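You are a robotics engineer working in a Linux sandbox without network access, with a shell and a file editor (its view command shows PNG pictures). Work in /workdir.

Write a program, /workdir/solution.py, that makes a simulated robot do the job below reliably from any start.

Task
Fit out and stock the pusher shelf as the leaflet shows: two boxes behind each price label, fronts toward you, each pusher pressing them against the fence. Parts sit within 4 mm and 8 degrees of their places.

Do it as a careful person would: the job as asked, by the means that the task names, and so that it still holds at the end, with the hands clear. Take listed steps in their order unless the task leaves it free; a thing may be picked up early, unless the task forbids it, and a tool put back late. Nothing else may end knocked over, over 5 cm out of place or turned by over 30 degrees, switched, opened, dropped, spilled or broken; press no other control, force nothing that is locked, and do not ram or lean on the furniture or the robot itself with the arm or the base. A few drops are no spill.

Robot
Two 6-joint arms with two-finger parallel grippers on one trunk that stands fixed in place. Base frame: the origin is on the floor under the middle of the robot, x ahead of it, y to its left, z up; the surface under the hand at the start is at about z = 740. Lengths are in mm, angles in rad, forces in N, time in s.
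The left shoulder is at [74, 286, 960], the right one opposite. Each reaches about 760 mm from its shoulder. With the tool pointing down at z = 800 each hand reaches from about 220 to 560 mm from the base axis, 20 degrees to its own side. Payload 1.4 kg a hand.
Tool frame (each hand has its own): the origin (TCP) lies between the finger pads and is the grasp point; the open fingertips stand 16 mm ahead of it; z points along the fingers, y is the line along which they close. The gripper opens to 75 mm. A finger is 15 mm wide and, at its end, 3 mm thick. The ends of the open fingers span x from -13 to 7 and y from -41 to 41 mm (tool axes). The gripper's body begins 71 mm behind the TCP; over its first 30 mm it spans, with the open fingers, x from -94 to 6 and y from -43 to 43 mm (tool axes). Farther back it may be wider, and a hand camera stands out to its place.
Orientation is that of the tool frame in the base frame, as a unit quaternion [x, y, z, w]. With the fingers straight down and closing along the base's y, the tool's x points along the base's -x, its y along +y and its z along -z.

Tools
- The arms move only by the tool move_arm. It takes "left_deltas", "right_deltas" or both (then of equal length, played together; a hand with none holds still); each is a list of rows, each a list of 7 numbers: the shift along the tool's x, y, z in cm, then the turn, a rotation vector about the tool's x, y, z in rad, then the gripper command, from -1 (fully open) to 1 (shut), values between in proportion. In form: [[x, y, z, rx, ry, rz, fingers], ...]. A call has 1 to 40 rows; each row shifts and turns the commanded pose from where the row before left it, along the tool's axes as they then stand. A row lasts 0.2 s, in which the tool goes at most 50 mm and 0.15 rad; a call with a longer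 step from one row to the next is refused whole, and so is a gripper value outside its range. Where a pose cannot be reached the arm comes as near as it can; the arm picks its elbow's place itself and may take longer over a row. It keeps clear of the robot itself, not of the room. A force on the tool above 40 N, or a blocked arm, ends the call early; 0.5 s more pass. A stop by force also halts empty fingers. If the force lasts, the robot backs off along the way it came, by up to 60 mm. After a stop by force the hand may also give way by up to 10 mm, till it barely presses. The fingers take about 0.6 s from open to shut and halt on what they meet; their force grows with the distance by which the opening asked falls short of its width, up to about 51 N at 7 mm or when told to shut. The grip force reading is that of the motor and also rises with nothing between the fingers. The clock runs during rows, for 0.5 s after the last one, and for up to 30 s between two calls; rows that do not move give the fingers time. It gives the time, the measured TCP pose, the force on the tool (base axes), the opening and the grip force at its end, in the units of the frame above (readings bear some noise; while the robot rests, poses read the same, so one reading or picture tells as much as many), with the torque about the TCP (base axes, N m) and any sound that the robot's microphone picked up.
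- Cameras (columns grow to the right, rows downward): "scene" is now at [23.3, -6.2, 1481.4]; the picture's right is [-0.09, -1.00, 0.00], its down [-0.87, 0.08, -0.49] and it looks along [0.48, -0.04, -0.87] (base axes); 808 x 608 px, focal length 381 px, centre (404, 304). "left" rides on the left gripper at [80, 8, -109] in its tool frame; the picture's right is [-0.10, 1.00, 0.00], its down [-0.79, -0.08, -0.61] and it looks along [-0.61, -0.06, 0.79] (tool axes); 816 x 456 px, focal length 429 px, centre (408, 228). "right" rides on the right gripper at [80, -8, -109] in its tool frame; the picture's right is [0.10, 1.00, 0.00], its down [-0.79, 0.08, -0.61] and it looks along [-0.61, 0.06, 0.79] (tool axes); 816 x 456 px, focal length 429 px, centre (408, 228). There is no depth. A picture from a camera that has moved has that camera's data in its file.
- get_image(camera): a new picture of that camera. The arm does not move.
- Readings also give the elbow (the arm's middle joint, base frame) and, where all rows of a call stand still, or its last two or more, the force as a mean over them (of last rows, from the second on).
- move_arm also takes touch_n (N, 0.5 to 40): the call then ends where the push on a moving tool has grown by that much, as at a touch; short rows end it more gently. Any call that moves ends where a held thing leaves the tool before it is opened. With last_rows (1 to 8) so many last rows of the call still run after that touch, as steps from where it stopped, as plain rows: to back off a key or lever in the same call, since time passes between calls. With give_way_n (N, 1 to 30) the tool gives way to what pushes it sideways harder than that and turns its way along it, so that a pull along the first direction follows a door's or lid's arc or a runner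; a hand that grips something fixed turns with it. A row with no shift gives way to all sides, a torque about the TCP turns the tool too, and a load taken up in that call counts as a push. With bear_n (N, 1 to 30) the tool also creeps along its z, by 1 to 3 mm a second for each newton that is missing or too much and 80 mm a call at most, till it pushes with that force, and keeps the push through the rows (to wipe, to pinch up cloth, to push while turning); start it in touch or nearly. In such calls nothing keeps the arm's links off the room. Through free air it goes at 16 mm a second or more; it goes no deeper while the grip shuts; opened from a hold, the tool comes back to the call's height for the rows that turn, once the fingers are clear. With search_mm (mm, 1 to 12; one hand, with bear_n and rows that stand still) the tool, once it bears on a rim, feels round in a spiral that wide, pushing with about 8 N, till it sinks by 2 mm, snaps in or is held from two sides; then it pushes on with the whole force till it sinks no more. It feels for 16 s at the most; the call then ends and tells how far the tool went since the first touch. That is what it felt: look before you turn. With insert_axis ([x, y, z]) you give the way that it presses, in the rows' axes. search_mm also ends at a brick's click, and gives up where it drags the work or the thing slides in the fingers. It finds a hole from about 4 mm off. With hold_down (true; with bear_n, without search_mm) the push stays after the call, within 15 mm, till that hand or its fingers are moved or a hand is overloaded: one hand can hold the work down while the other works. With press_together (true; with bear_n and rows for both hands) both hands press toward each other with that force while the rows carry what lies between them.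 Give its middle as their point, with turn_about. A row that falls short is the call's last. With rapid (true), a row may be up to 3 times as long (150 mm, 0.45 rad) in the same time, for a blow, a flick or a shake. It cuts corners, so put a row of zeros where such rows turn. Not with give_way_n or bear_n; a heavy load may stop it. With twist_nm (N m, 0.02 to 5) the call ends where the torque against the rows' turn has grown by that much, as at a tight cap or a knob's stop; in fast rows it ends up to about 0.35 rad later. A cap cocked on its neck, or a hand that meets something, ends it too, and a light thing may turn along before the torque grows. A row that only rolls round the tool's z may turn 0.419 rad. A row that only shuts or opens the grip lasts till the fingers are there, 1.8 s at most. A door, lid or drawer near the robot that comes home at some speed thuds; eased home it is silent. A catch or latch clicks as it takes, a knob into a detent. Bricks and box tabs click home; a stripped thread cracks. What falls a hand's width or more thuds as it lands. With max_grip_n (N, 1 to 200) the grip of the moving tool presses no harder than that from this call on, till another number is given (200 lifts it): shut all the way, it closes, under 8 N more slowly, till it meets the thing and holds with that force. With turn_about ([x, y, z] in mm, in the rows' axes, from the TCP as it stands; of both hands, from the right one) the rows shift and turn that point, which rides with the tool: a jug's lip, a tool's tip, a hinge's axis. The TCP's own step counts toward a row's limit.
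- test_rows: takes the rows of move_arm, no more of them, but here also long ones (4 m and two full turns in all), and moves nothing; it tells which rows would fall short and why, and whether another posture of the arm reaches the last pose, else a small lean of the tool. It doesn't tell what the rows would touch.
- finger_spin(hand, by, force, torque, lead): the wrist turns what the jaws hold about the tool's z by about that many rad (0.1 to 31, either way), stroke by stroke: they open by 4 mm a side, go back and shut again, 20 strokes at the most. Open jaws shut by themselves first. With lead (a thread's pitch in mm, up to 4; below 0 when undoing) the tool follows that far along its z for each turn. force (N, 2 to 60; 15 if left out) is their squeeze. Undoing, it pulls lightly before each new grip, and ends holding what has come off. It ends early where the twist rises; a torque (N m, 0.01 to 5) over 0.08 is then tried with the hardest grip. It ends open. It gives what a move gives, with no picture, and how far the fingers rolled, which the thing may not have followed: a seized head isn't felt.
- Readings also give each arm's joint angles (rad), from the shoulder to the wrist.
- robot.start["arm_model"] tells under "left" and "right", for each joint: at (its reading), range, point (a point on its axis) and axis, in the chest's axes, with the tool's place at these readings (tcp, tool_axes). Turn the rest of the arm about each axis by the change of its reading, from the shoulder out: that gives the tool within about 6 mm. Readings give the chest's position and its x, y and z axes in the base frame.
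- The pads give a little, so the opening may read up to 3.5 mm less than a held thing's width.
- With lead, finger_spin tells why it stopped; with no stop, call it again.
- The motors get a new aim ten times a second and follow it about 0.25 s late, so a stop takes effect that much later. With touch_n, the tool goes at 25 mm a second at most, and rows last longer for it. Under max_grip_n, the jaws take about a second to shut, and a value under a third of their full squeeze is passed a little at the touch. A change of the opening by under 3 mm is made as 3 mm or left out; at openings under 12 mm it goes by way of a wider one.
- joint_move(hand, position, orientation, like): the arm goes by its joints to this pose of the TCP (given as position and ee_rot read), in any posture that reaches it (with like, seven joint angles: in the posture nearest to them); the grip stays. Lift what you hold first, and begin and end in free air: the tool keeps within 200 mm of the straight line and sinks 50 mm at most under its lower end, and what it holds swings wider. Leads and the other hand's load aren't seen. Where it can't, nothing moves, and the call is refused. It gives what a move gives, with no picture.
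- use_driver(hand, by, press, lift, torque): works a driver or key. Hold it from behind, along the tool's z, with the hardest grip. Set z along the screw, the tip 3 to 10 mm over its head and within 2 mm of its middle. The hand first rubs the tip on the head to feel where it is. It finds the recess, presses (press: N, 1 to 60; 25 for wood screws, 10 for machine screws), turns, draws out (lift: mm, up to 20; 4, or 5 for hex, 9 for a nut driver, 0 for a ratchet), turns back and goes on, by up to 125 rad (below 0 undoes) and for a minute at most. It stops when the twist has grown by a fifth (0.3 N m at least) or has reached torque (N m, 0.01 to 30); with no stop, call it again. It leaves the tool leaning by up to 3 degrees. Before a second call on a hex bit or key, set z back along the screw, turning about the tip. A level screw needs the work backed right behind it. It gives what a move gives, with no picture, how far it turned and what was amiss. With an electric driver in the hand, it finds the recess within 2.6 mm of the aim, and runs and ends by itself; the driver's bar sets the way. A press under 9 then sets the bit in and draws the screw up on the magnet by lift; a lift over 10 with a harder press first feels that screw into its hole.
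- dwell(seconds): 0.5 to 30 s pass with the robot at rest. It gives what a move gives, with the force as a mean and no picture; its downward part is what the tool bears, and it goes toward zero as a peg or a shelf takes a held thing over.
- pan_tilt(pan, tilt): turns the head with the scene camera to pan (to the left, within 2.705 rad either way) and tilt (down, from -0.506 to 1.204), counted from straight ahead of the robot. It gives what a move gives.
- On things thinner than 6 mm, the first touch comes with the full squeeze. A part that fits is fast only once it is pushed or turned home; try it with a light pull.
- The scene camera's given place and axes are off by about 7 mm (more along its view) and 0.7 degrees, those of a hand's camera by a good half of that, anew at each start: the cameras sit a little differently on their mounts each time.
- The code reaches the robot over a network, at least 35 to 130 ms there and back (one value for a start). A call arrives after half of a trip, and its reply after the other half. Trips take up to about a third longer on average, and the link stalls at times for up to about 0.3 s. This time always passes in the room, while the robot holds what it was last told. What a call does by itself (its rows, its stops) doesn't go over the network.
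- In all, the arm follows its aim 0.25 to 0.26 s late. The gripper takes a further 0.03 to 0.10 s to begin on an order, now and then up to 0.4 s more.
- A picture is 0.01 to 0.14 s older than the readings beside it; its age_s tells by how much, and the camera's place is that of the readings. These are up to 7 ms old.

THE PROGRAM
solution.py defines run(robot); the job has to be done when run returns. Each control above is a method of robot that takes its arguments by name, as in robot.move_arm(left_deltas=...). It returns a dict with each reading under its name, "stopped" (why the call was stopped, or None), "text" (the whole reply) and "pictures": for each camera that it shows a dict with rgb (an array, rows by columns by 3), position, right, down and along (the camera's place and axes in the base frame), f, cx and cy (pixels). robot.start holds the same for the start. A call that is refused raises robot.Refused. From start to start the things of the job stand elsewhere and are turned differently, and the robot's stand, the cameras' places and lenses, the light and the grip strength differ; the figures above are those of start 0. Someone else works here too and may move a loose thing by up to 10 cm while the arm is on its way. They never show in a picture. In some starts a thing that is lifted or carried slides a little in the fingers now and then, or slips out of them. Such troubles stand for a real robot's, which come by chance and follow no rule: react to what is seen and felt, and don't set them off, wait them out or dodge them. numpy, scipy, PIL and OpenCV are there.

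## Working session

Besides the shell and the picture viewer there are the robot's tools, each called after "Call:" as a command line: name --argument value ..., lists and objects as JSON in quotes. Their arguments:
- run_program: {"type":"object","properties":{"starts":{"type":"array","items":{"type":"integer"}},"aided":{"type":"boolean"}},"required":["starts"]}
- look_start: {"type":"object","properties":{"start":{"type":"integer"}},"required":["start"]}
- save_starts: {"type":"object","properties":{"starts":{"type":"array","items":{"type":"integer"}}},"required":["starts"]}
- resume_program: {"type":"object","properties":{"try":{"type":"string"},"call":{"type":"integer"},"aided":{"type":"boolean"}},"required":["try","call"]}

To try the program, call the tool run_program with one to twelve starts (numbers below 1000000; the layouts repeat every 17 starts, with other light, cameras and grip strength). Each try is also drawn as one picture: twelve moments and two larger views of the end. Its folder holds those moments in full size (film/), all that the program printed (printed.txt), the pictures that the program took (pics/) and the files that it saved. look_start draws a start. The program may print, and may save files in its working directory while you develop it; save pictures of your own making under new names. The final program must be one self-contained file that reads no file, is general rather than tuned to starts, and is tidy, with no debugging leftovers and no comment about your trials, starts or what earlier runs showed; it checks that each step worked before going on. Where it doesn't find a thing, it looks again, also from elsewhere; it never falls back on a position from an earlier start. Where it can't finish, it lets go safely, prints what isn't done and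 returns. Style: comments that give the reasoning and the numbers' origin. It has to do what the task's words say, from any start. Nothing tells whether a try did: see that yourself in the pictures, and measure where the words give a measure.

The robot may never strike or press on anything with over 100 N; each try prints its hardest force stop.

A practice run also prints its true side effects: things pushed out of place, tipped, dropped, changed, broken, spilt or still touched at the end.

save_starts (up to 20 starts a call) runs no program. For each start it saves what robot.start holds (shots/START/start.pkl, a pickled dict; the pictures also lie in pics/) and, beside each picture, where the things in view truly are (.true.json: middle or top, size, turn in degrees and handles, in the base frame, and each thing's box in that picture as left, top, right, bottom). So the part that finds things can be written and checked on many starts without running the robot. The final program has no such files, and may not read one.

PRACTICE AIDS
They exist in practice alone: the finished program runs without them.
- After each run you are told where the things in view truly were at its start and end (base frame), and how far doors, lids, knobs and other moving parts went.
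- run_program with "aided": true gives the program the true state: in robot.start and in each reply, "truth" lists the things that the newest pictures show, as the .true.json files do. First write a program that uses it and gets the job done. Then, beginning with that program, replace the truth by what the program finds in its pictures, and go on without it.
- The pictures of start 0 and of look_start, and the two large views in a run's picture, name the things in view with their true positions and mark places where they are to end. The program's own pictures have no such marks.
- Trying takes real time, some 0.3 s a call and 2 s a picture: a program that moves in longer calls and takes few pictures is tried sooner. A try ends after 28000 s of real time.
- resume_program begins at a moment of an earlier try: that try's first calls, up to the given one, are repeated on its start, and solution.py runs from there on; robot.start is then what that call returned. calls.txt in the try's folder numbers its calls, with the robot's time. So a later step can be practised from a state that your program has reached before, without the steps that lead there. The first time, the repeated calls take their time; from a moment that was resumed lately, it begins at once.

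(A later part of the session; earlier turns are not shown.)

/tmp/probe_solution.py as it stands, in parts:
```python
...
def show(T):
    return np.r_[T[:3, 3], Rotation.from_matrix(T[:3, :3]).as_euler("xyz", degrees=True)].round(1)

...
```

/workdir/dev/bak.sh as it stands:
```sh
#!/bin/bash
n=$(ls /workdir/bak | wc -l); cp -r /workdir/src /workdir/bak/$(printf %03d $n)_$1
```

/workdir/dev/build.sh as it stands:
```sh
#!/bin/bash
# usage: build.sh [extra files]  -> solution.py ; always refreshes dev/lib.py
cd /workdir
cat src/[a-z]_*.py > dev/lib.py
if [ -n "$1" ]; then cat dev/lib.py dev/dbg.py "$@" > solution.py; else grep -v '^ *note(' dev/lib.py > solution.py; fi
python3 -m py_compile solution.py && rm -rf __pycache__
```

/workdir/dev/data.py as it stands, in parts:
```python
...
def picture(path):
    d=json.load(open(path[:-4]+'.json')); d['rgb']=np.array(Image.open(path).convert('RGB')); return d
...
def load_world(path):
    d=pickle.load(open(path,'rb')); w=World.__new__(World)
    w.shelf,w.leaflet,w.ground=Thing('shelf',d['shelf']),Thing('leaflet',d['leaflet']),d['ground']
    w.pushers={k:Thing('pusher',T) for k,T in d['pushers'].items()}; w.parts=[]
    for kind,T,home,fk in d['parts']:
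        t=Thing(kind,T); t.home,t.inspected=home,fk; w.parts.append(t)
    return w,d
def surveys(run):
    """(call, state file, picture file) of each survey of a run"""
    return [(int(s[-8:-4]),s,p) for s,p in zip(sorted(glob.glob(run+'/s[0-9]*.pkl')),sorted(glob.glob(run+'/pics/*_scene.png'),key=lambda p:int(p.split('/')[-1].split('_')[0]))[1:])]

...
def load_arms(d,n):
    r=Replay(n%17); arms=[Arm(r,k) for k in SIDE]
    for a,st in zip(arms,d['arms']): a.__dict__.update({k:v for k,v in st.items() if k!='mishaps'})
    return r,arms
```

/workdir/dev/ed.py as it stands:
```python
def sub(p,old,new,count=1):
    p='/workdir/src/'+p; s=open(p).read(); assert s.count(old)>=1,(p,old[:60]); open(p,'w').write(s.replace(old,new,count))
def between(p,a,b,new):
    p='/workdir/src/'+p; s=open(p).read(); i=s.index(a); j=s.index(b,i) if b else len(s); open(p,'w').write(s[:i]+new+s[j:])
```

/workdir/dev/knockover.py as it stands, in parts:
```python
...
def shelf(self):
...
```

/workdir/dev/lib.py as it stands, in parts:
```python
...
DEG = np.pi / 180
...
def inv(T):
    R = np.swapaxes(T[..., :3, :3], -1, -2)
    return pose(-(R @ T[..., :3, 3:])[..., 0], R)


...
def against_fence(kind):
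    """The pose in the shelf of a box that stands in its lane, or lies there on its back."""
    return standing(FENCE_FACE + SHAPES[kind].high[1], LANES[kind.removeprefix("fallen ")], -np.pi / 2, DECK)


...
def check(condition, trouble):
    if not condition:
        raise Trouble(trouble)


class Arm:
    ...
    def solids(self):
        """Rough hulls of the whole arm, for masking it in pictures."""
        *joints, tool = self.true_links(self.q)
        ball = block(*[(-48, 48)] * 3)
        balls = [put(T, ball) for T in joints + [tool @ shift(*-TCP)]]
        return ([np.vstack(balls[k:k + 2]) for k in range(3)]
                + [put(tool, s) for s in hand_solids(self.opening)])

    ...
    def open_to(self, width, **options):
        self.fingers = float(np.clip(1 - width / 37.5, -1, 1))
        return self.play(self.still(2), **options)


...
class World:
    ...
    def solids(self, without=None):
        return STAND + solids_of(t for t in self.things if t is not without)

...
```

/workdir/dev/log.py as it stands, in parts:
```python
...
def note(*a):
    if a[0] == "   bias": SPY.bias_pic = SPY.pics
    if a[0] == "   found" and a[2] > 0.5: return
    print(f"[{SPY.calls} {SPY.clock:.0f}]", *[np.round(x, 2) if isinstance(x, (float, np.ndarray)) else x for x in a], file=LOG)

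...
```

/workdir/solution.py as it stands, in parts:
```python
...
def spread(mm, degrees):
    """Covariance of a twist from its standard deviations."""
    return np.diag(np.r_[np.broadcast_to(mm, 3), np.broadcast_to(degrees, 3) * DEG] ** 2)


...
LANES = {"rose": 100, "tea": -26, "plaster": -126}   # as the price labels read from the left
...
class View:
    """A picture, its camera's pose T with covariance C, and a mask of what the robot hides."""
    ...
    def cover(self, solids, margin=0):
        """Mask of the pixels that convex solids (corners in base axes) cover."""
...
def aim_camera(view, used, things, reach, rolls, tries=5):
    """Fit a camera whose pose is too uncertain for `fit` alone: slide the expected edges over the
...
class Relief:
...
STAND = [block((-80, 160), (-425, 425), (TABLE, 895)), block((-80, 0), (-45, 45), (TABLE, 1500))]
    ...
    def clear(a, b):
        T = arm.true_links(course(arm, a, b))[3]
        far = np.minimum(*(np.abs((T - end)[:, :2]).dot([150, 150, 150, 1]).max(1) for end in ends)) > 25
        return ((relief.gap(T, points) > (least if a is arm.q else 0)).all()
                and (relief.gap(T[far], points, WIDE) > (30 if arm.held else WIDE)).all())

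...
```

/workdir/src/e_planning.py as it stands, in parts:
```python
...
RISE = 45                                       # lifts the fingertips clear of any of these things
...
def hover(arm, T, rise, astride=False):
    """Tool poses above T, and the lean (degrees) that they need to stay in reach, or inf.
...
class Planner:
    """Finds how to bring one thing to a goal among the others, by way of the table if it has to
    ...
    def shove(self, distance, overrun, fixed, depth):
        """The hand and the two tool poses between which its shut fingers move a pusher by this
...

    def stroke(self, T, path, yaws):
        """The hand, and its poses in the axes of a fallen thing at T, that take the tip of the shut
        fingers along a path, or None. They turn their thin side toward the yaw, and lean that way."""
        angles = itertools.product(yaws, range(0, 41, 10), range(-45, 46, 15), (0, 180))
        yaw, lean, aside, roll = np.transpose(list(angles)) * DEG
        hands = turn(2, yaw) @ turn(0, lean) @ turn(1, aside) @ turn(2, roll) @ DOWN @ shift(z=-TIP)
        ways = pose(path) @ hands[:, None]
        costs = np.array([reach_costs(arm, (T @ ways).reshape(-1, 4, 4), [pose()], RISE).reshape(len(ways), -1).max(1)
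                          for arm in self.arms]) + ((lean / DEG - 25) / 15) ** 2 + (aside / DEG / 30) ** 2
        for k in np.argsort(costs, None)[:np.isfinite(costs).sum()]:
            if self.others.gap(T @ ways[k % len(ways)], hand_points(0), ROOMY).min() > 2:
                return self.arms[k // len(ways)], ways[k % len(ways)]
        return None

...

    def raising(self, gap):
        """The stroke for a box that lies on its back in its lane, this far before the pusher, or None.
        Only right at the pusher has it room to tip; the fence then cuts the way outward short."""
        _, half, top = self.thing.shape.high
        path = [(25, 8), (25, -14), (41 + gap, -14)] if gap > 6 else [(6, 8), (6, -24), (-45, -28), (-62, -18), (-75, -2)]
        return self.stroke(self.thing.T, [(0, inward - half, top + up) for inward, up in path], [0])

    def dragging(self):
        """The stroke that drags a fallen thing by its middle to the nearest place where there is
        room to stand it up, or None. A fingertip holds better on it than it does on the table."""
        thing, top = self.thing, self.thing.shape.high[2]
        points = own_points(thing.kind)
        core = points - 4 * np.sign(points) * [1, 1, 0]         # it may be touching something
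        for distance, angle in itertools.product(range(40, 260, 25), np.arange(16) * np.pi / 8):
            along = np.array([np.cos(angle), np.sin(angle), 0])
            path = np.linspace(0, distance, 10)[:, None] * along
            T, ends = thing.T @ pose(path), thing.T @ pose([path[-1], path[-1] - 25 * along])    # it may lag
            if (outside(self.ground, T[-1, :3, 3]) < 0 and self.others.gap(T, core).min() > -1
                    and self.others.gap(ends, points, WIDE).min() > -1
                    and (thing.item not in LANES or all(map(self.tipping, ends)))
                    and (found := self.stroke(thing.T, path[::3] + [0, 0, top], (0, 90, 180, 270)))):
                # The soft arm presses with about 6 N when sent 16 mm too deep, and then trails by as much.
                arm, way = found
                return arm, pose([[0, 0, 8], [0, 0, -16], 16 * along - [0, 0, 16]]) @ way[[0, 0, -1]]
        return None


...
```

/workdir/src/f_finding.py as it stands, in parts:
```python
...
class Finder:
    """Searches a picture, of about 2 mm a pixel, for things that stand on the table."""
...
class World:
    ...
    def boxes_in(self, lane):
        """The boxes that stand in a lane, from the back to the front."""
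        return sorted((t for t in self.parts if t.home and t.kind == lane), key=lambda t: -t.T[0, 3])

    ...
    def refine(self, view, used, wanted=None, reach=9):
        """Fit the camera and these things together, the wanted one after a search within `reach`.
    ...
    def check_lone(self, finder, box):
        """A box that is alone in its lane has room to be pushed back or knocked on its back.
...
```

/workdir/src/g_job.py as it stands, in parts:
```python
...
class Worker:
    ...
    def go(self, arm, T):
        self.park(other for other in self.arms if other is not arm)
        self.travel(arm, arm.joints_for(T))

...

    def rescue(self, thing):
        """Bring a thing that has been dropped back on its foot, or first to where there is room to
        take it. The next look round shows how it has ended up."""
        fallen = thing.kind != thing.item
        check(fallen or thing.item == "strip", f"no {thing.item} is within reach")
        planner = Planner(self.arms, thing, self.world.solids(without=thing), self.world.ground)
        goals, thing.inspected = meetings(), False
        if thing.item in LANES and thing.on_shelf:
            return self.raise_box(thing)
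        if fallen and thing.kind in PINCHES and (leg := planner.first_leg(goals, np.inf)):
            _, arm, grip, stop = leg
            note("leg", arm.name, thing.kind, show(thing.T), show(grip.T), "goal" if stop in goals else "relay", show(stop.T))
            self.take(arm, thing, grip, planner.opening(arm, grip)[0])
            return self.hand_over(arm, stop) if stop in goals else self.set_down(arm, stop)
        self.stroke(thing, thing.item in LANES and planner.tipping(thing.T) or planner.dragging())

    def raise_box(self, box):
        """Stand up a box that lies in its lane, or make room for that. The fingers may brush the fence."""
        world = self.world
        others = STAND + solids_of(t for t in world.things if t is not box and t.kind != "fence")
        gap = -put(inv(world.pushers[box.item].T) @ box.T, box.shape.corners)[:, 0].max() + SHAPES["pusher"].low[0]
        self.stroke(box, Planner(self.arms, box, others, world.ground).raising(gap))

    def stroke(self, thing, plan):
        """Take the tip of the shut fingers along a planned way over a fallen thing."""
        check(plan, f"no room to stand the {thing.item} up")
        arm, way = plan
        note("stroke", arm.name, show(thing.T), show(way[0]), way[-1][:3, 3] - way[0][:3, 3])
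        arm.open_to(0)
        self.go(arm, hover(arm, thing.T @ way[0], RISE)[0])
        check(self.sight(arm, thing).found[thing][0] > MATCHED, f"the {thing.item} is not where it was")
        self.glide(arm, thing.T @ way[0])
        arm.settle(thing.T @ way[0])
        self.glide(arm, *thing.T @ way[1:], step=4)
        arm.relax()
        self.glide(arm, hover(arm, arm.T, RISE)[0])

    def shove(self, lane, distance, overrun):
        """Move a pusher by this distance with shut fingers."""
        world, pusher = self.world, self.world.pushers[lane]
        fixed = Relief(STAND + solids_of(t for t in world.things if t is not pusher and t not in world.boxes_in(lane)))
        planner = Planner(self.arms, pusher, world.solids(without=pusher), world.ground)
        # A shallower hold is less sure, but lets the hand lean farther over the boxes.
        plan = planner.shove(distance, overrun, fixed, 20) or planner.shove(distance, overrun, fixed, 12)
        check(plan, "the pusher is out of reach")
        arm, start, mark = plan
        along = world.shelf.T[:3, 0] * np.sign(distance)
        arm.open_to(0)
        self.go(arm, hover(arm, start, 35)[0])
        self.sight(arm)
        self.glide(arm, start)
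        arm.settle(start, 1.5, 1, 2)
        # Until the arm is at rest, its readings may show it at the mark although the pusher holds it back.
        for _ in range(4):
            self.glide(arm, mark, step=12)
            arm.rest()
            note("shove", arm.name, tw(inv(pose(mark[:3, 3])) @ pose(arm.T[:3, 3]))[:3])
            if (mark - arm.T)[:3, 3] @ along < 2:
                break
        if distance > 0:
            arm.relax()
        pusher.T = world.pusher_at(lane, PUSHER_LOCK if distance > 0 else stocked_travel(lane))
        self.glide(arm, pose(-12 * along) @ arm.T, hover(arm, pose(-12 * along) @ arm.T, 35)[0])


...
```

```bash
cd /workdir && python3 - <<'EOF'
exec(open('dev/ed.py').read())
between('e_planning.py','    def stroke(self, T, path, yaws):','        yaw, lean, aside','''    def stroke(self, T, path, yaws, rolls=(0, 180), best_lean=25):
        """The hand, and its poses in the axes of a fallen thing at T, that take the tip of the shut
        fingers along a path, or None. They lean toward the yaw; unrolled, their thin side faces it."""
        angles = itertools.product(yaws, range(0, 41, 10), range(-45, 46, 15), rolls)
''')
sub('e_planning.py','((lean / DEG - 25) / 15) ** 2','((lean / DEG - best_lean) / 15) ** 2')
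between('e_planning.py','    def raising(self, gap):','    def dragging(','''    def raising(self, gap):
        """The stroke for a box that lies on its back in its lane, this far behind the fence, or None.
        The fingers' straight side pushes its foot against the fence, and then swings the lid up while the
        foot slides out. If there is no room behind the box for that, the tip drags it forward."""
        _, half, top = self.thing.shape.high
        reach, angles = 2 * half - 20, np.arange(0, 91, 15) * DEG
        swing = [(half + 22, top + 8), (half + 22, 8)]
        swing += [(reach * c + (top - 8) * s - half - gap, reach * s + 8 * c) for c, s in zip(np.cos(angles), np.sin(angles))]
        drag = [(half - 15, top + 8), (half - 15, top - 10), (half - 50 - gap, top - 10), (half - 50 - gap, top + 8)]
        return (self.stroke(self.thing.T, [(0, *point) for point in swing], [0], [90], 0)
                or self.stroke(self.thing.T, [(0, *point) for point in drag], [0]))

''')
between('g_job.py','''    def raise_box(self, box):''','''    def stroke(self, thing, plan):''','''    def raise_box(self, box):
        """Stand up a box that lies in its lane, or make room for that."""
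        world = self.world
        gap = (inv(world.shelf.T @ against_fence(box.kind)) @ box.T)[1, 3]
        self.stroke(box, Planner(self.arms, box, world.solids(without=box), world.ground).raising(gap))

''')
s=open('dev/knockover.py').read()
s=s.replace('''    arm, way = plan
    arm.open_to(0)
    self.go(arm, hover(arm, thing.T @ way[0], RISE)[0])
    check(''','''    arm, way = plan; note("stroke", arm.name, show(way[0]))
    arm.open_to(0)
    self.go(arm, hover(arm, thing.T @ way[0], RISE)[0])
    check(''')
open('dev/knockover.py','w').write(s)
EOF
dev/build.sh dev/log.py dev/knockover.py
```

```text
(no output)
```

Call:
resume_program --try "046_start172" --call 599 --aided true

```text
start 172: the program ran to its end; ended at 1509 s after 308 calls; force stops 0; side effects: none; picture: runs/072_start172/film.png
truly, at the start (base frame, mm): shelf divider middle [434.0, -164.0, 773.0], turned -87.0 degrees; shelf divider middle [300.0, -256.0, 773.0], turned -102.0 degrees; shelf divider middle [502.0, -287.0, 773.0], turned -92.0 degrees; shelf divider middle [508.0, -402.0, 773.0], turned -114.0 degrees; front fence middle [295.0, 124.0, 763.0], turned -87.0 degrees; rose soap box middle [269.0, 379.0, 781.0], turned -89.0 degrees; rose soap box middle [441.0, 330.0, 781.0], turned -83.0 degrees; tea soap box middle [359.0, 316.0, 781.0], turned -88.0 degrees; tea soap box middle [553.0, 352.0, 781.0], turned -92.0 degrees; plaster box middle [362.0, 482.0, 785.0], turned -91.0 degrees; plaster box middle [485.0, 474.0, 785.0], turned -94.0 degrees; price strip middle [235.0, -26.0, 755.0], turned -89.0 degrees; right pusher middle [406.0, -76.0, 788.0], slid to -0.0 (shut 0.0, open 135.0); left pusher middle [406.0, 150.0, 788.0],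 slid to -0.0 (shut 0.0, open 135.0); middle pusher middle [406.0, 24.0, 788.0], slid to -0.0 (shut 0.0, open 135.0); leaflet middle [737.0, -17.0, 873.0], turned -89.0 degrees
truly, at the end (base frame, mm): shelf divider middle [480.0, 213.0, 783.0], turned -90.0 degrees; shelf divider middle [480.0, -113.0, 783.0], turned -90.0 degrees; shelf divider middle [480.0, -39.0, 783.0], turned -90.0 degrees; shelf divider middle [480.0, 87.0, 783.0], turned -90.0 degrees; front fence middle [387.0, 50.0, 773.0], turned -90.0 degrees; rose soap box middle [269.0, 379.0, 781.0], turned -89.0 degrees; rose soap box middle [430.0, 151.0, 783.0], turned -90.0 degrees; tea soap box middle [339.0, 382.0, 781.0], turned -87.0 degrees; tea soap box middle [412.0, 25.0, 803.0], turned -89.0 degrees; plaster box middle [434.0, -78.0, 782.0], turned -90.0 degrees; plaster box middle [485.0, 474.0, 785.0], turned -94.0 degrees; price strip middle [365.0, 50.0, 765.0], turned -90.0 degrees
truly, parts that move: right pusher slides from 0 (shut) to 135 (open) mm: -0 at the start, -0 to 134.5 on the way, 134.5 at the end; left pusher slides from 0 (shut) to 135 (open) mm: -0 at the start, -0 to 134.8 on the way, 134.6 at the end; middle pusher slides from 0 (shut) to 135 (open) mm: -0 at the start, -0 to 134.5 on the way, 134.5 at the end
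knocked rose [('rose', 48, 101, 90), ('tea', 5, -25, 0), ('plaster', 5, -129, 0)]
raised rose [('rose', 23, 101, 90), ('tea', 5, -25, 0), ('plaster', 5, -129, 0)]
knocked plaster [('rose', 23, 101, 90), ('tea', 5, -25, 0), ('plaster', 43, -127, 90)]
raised plaster [('rose', 23, 101, 90), ('tea', 5, -25, 0), ('plaster', 27, -128, 90)]
looking round: not found standing on the table: plaster
looking round: not found standing on the table: plaster
looking round: not found standing on the table: plaster
Not done: front plaster box, back tea box, back plaster box, back rose box, release the rose pusher, release the tea pusher, release the plaster pusher
real 307 cpu 110 calls 306
```

```bash
cd /workdir && grep "way\|STEP\|stroke" runs/072_start172/log.txt | cut -c1-200
```

```text
[57 997] STEP knock rose
[70 1023] STEP front rose box
[70 1023] stroke left [  -0.    53.4   61.5 -180.    40.   -90. ]
[78 1036]    way [111.72  -1.21   8.  ] [119.73  -4.26  20.58] [(49, 21, 90)] pic 78
[80 1040]    way [44.6  -0.85  8.  ] [83.64 -6.78 37.01] [(22, 24, 86)] pic 80
[82 1042]    way [51.29 -0.89 23.77] [78.41 -5.47 41.75] [(22, 24, 85)] pic 82
[84 1043]    way [53.29 -0.9  37.93] [71.29 -4.32 48.33] [(22, 23, 87)] pic 84
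[86 1044]    way [50.48 -0.88 49.5 ] [55.01  1.77 49.54] [(24, 21, 90)] pic 86
[88 1046]    way [43.04 -0.84 57.69] [42.2   0.93 55.07] [(24, 21, 90)] pic 88
[90 1047]    way [31.49 -0.78 61.96] [31.52 -0.65 59.98] [(24, 21, 90)] pic 90
[92 1048]    way [16.6 -0.7 62. ] [15.43 -0.08 59.83] [(24, 21, 90)] pic 92
[97 1054] STEP front rose box
[98 1054] STEP knock plaster
[111 1087] STEP front plaster box
[111 1087] stroke left [ -3.9  22.8  60.5 149.1  13.  172.4]
[119 1100]    way [73.94  0.45 30.  ] [80.59 -2.51 43.21] [(50, 20, 90)] pic 119
[121 1104]    way [22.36 -1.15 30.  ] [41.57 -6.66 44.16] [(28, 20, 90)] pic 121
[123 1105]    way [22.36 -1.15 48.  ] [28.82 -0.49 45.39] [(28, 20, 90)] pic 123
```

```bash
cd /workdir && ls bak/023_r061 && python3 - <<'EOF'
exec(open('dev/ed.py').read())
import shutil
shutil.copy('bak/023_r061/e_planning.py','src/e_planning.py')
old=open('bak/023_r061/g_job.py').read()
i=old.index('    def rescue(self, thing):'); j=old.index('    def shove(self, lane')
between('g_job.py','    def rescue(self, thing):','    def shove(self, lane',old[i:j])
EOF
diff -r bak/023_r061 src
```

```text
a_geometry.py
b_shapes.py
c_vision.py
d_arm.py
e_planning.py
f_finding.py
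g_job.py
diff -r bak/023_r061/b_shapes.py src/b_shapes.py
127a128,132
> def against_fence(kind):
>     """The pose in the shelf of a box that stands in its lane, or lies there on its back."""
>     return standing(FENCE_FACE + SHAPES[kind].high[1], LANES[kind.removeprefix("fallen ")], -np.pi / 2, DECK)
> 
> 
diff -r bak/023_r061/f_finding.py src/f_finding.py
332a333,348
>     def check_lone(self, finder, box):
>         """A box that is alone in its lane has room to be pushed back or knocked on its back.
>         Its true pose rates about 0.6, a wrong one up to 0.5."""
>         others = [t for t in self.things if t is not box]
>         taken = finder.view.hidden | finder.view.cover(solids_of(t for t in others if t.item in LANES), 1)
>         least = max(finder.rate(Thing(box.kind, box.T), others, taken) + UNMOVED, 0.5)
>         length = PUSHER_X + PUSHER_LOCK - FENCE_FACE
>         for kind in (box.item, "fallen " + box.item):
>             poses = self.shelf.T @ against_fence(kind) @ shift(y=np.arange(length - 2 * SHAPES[kind].high[1]))
>             rival = Thing(kind, poses[finder.edge_share(kind, poses, taken).argmax()])
>             rating = finder.rate(rival, others, taken)
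>             note("   lone", kind, least, rating, (inv(self.shelf.T) @ rival.T)[0, 3])
>             if rating > least:
>                 least, box.home, box.inspected = rating, None, True
>                 box.become(kind, rival.T)
> 
349a366,369
>         for lane in LANES:
>             boxes = [t for t in self.parts if t.on_shelf and t.item == lane]
>             if len(boxes) == 1:
>                 self.check_lone(finder, *boxes)
diff -r bak/023_r061/g_job.py src/g_job.py
258,259c258,262
<             grip = arm.grip
<             self.go(arm, hover(arm, arm.tool_for(shift(stop.beyond) @ stop.T), stop.rise + RISE * arm.swung)[0])
---
>             grip, T = arm.grip, arm.tool_for(shift(stop.beyond) @ stop.T)
>             # Friction in the wrist can leave it 20 mm off, so a box waits above the others in the shelf.
>             high, lean = hover(arm, T, stop.rise + RISE)
>             waits = arm.swung or (stop.ends is not None and np.isfinite(lean))
>             self.go(arm, high if waits else hover(arm, T, stop.rise)[0])
346c349
<             self.glide(arm, at(off - 8, 0, rim + 6), step=12)
---
>             self.creep(arm, at(off - 8, 0, rim + 6))
388a392
>         spare = [t for t in spare if t.on_shelf] or spare
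390c394
<         leg = self.plan([t for t in loose if t.on_shelf] or loose, goals)
---
>         leg = self.plan(loose, goals)
517c521,522
<             # One that has slipped out of the fingers into its place may stay there.
---
>             # One that has slipped out of the fingers into its place may stay there,
>             # unless it leaves no room for the one behind it.
520c525
<             if box.kind == lane and in_place and not box.home:
---
>             if box.kind == lane and in_place and not box.home and (T[0, 3] < 36 or world.boxes_in(lane)):
```

```bash
cd /workdir && python3 - <<'EOF'
exec(open('dev/ed.py').read())
sub('f_finding.py','Its true pose rates about 0.6, a wrong one up to 0.5.','Its true pose rates about 0.65, a wrong one mostly under 0.5.')
EOF
dev/build.sh && python3 dev/lint.py; awk 'length>120' solution.py; cat > dev/lone.py <<'EOF'
exec(open('/workdir/dev/data.py').read())
OUT=[]
def note(*a):
    if a[0]=='   lone': OUT.append(a[1:])
for run in sorted(sum((glob.glob(g) for g in sys.argv[1:]),[])):
    rows=[]
    for call,s,p in surveys(run):
        w,d=load_world(s)
        lone=[l for l in LANES if len(w.boxes_in(l))==1]
        if len(lone) in (2,3) and len(rows)<14:
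            r,arms=load_arms(d,int(run.split('start')[1]))
            v=View(picture(p)); v.hidden=v.cover(STAND[:1]+[s for a in arms for s in a.solids()],3)
            for t in w.things: t.inspected=True
            v.C=spread(8,0.8); aim_camera(v,w.things,w.things,12,[0]); w.refine(v,[t for t in w.things if t.kind not in LANES]); w.refine(v,w.things)
            f=Finder(v); OUT.clear()
            for l in lone: w.check_lone(f,*w.boxes_in(l))
            rows+=OUT
    if rows:
        up=[r for r in rows if r[0] in LANES]; fl=[r for r in rows if r[0] not in LANES]
        print(run[-12:],len(up),'least',round(min(r[1] for r in up),2),'up margin',round(min(r[1]-r[2] for r in up),2),'lying max',round(max(r[2] for r in fl),2),'margin',round(min(r[1]-r[2] for r in fl),2),flush=True)
EOF
ls -d runs/*/ | while read d; do n=$(ls $d/s[0-9]*.pkl 2>/dev/null | wc -l); [ $n -gt 15 ] && echo -n "$(basename $d) "; done
```

```text
never read set()
2340 lines
017_start17 017_start18 017_start19 017_start21 019_start17 019_start18 019_start19 019_start25 019_start30 020_start35 020_start36 020_start37 020_start38 020_start40 021_start43 021_start44 021_start45 021_start46 021_start48 021_start52 021_start58 022_start42 022_start45 022_start49 022_start50 022_start52 022_start54 022_start56 022_start58 023_start59 023_start61 023_start62 023_start65 023_start67 023_start68 023_start69 023_start71 023_start73 023_start75 024_start76 024_start77 024_start78 024_start79 024_start80 024_start81 024_start82 024_start83 024_start84 024_start85 024_start86 024_start87 026_start90 026_start91 026_start96 026_start98 027_start100 027_start101 027_start102 027_start103 027_start104 027_start105 027_start106 027_start107 027_start108 027_start109 027_start112 027_start113 034_start10 034_start13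 034_start6 034_start8 038_start0 038_start7 039_start1 039_start13 039_start7 039_start9 040_start13 040_start9 041_start8 042_start126 042_start127 042_start128 042_start129 042_start130 042_start131 042_start132 042_start133 042_start134 042_start135 042_start136 042_start137 043_start126 043_start129 043_start130 043_start135 043_start137 043_start141 046_start166 046_start167 046_start168 046_start169 046_start170 046_start171 046_start172 046_start173 046_start174 046_start175 046_start176 046_start181 050_start181 053_start181 065_start223 066_start172 
```

```bash
cd /workdir && export OMP_NUM_THREADS=1 && (timeout 550 python3 dev/lone.py 'runs/046_*' 'runs/024_*' > /tmp/l1.txt 2>&1 & timeout 550 python3 dev/lone.py 'runs/042_*' 'runs/027_*' > /tmp/l2.txt 2>&1; wait); cat /tmp/l1.txt /tmp/l2.txt
```

```text
/024_start76 7 least 0.71 up margin 0.09 lying max 0.35 margin 0.39
/024_start77 7 least 0.73 up margin 0.08 lying max 0.36 margin 0.38
/024_start78 8 least 0.59 up margin 0.09 lying max 0.41 margin 0.31
/024_start79 7 least 0.69 up margin 0.1 lying max 0.41 margin 0.35
/024_start80 7 least 0.7 up margin 0.09 lying max 0.35 margin 0.37
/024_start81 7 least 0.72 up margin 0.09 lying max 0.38 margin 0.36
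/024_start82 8 least 0.71 up margin 0.08 lying max 0.37 margin 0.39
/024_start83 7 least 0.65 up margin 0.1 lying max 0.33 margin 0.32
/024_start84 8 least 0.7 up margin 0.08 lying max 0.38 margin 0.33
/024_start85 7 least 0.72 up margin 0.09 lying max 0.4 margin 0.38
/024_start86 8 least 0.73 up margin 0.08 lying max 0.42 margin 0.31
/024_start87 7 least 0.72 up margin 0.09 lying max 0.38 margin 0.34
046_start166 8 least 0.58 up margin 0.08 lying max 0.36 margin 0.28
046_start167 7 least 0.71 up margin 0.1 lying max 0.38 margin 0.35
046_start168 8 least 0.67 up margin 0.09 lying max 0.32 margin 0.38
046_start169 8 least 0.68 up margin 0.07 lying max 0.37 margin 0.36
046_start170 8 least 0.71 up margin 0.09 lying max 0.41 margin 0.35
046_start171 8 least 0.75 up margin 0.1 lying max 0.37 margin 0.43
046_start172 7 least 0.74 up margin 0.09 lying max 0.33 margin 0.41
046_start173 8 least 0.75 up margin 0.08 lying max 0.36 margin 0.42
046_start174 8 least 0.73 up margin 0.09 lying max 0.4 margin 0.33
046_start175 8 least 0.72 up margin 0.1 lying max 0.4 margin 0.32
046_start176 8 least 0.66 up margin 0.09 lying max 0.39 margin 0.29
046_start181 7 least 0.69 up margin 0.07 lying max 0.34 margin 0.36
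027_start100 7 least 0.7 up margin 0.07 lying max 0.33 margin 0.39
027_start101 8 least 0.55 up margin -0.13 lying max 0.34 margin 0.37
027_start102 8 least 0.71 up margin 0.09 lying max 0.45 margin 0.32
027_start103 8 least 0.71 up margin 0.1 lying max 0.41 margin 0.37
027_start104 7 least 0.72 up margin 0.1 lying max 0.33 margin 0.4
027_start105 8 least 0.7 up margin 0.08 lying max 0.33 margin 0.44
027_start106 8 least 0.71 up margin 0.07 lying max 0.37 margin 0.39
027_start107 8 least 0.71 up margin 0.09 lying max 0.36 margin 0.36
027_start108 8 least 0.76 up margin 0.08 lying max 0.39 margin 0.38
027_start109 8 least 0.72 up margin 0.08 lying max 0.35 margin 0.4
027_start112 8 least 0.68 up margin 0.09 lying max 0.34 margin 0.41
027_start113 7 least 0.76 up margin 0.09 lying max 0.39 margin 0.38
042_start126 8 least 0.69 up margin 0.07 lying max 0.4 margin 0.36
042_start127 7 least 0.7 up margin 0.1 lying max 0.36 margin 0.39
042_start128 8 least 0.75 up margin 0.09 lying max 0.37 margin 0.37
042_start129 8 least 0.71 up margin 0.08 lying max 0.32 margin 0.39
042_start130 8 least 0.71 up margin 0.1 lying max 0.32 margin 0.42
042_start131 7 least 0.68 up margin 0.08 lying max 0.39 margin 0.32
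042_start132 7 least 0.76 up margin 0.1 lying max 0.4 margin 0.37
042_start133 8 least 0.73 up margin 0.07 lying max 0.38 margin 0.37
042_start134 8 least 0.72 up margin 0.08 lying max 0.32 margin 0.44
042_start135 8 least 0.74 up margin 0.1 lying max 0.4 margin 0.34
042_start136 8 least 0.7 up margin 0.09 lying max 0.36 margin 0.4
042_start137 8 least 0.72 up margin 0.09 lying max 0.39 margin 0.39
```

```bash
cd /workdir && export OMP_NUM_THREADS=1 && sed 's/^            rows+=OUT/            rows+=OUT; print(call,[(o[0],round(o[1],2),round(o[2],2),round(o[3])) for o in OUT if o[0] in LANES], X0)/; s/^            f=Finder(v); OUT.clear()/            f=Finder(v); OUT.clear(); X0=[round((inv(w.shelf.T)@w.boxes_in(l)[0].T)[0,3]) for l in lone]/' dev/lone.py > /tmp/lone2.py && python3 /tmp/lone2.py 'runs/027_start101'; grep -n "placed\|OFF" runs/027_start101/log.txt | cut -c1-160 | tail -20
```

```text
560 [('tea', np.float64(0.71), np.float64(0.63), 5), ('plaster', np.float64(0.72), np.float64(0.63), 4)] [6, 4]
605 [('rose', np.float64(0.74), np.float64(0.63), 6), ('tea', np.float64(0.56), np.float64(0.69), 4), ('plaster', np.float64(0.79), np.float64(0.7), 4)] [7, 6, 4]
628 [('rose', np.float64(0.73), np.float64(0.63), 6), ('tea', np.float64(0.55), np.float64(0.69), 4), ('plaster', np.float64(0.79), np.float64(0.69), 4)] [7, 6, 4]
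027_start101 8 least 0.55 up margin -0.13 lying max 0.34 margin 0.37
271:[602 948] placed [ 2.34  0.01 -0.51 -0.2   0.16 -0.18]
273:[605 953]   OFF tea front tea box true-est [ 5.  -0.2 -0.1] dyaw 0.3 tilt 0 (est 1)
286:[628 992]   OFF tea front tea box true-est [ 5.6 -0.2 -0.1] dyaw 0.3 tilt 0 (est 1)
303:[664 1052]   OFF tea front tea box true-est [ 5.9  0.  -0. ] dyaw 0.3 tilt 0 (est 1)
325:[710 1115] placed [-0.83  1.02 -0.52  1.27 -0.19  0.12]
327:[713 1121]   OFF tea front tea box true-est [ 5.6 -0.3  0.3] dyaw 0.9 tilt 0 (est 0)
340:[746 1173]   OFF tea front tea box true-est [ 5.4  0.9 -1.3] dyaw 1.0 tilt 0 (est 1)
341:[746 1173]   OFF plaster None true-est [-4.2 -1.3 -0. ] dyaw 0.7 tilt 0 (est 0)
366:[796 1249] placed [-2.12  1.91  0.43  0.51  0.26  0.03]
368:[799 1254]   OFF tea front tea box true-est [ 4.8  0.3 -0.6] dyaw 0.2 tilt 0 (est 0)
391:[845 1311] placed [-0.35 18.98  0.06 -0.07 -0.07  0.22]
393:[848 1316]   OFF tea front tea box true-est [ 5.7  0.4 -0.6] dyaw 0.2 tilt 0 (est 0)
401:[861 1342]   OFF tea front tea box true-est [ 6.   0.3 -0.7] dyaw 0.2 tilt 0 (est 0)
407:[868 1356]   OFF tea front tea box true-est [ 6.9  0.1 -0.6] dyaw 0.3 tilt 0 (est 1)
415:[882 1381]   OFF tea front tea box true-est [ 7.4 -1.1 -1.1] dyaw 0.3 tilt 0 (est 1)
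418:[883 1381]   OFF tea front tea box true-est [ 7.4 -1.1 -1.1] dyaw 0.3 tilt 0 (est 1)
426:[897 1404]   OFF tea front tea box true-est [ 7.1 -0.1  0.1] dyaw -0.0 tilt 0 (est 1)
431:[903 1414]   OFF tea front tea box true-est [ 5.5  0.4 -0. ] dyaw 0.0 tilt 0 (est 1)
437:[915 1433]   OFF tea front tea box true-est [ 5.9  0.4 -0.1] dyaw 0.0 tilt 0 (est 1)
443:[922 1442]   OFF tea front tea box true-est [5.5 0.4 0.3] dyaw 0.1 tilt 0 (est 0)
```

```bash
cd /workdir && dev/build.sh && python3 dev/lint.py && dev/bak.sh r073 && cp solution.py bak/solution_r073.py && grep -c "note(" solution.py
```

```text
never read set()
2340 lines
0
```

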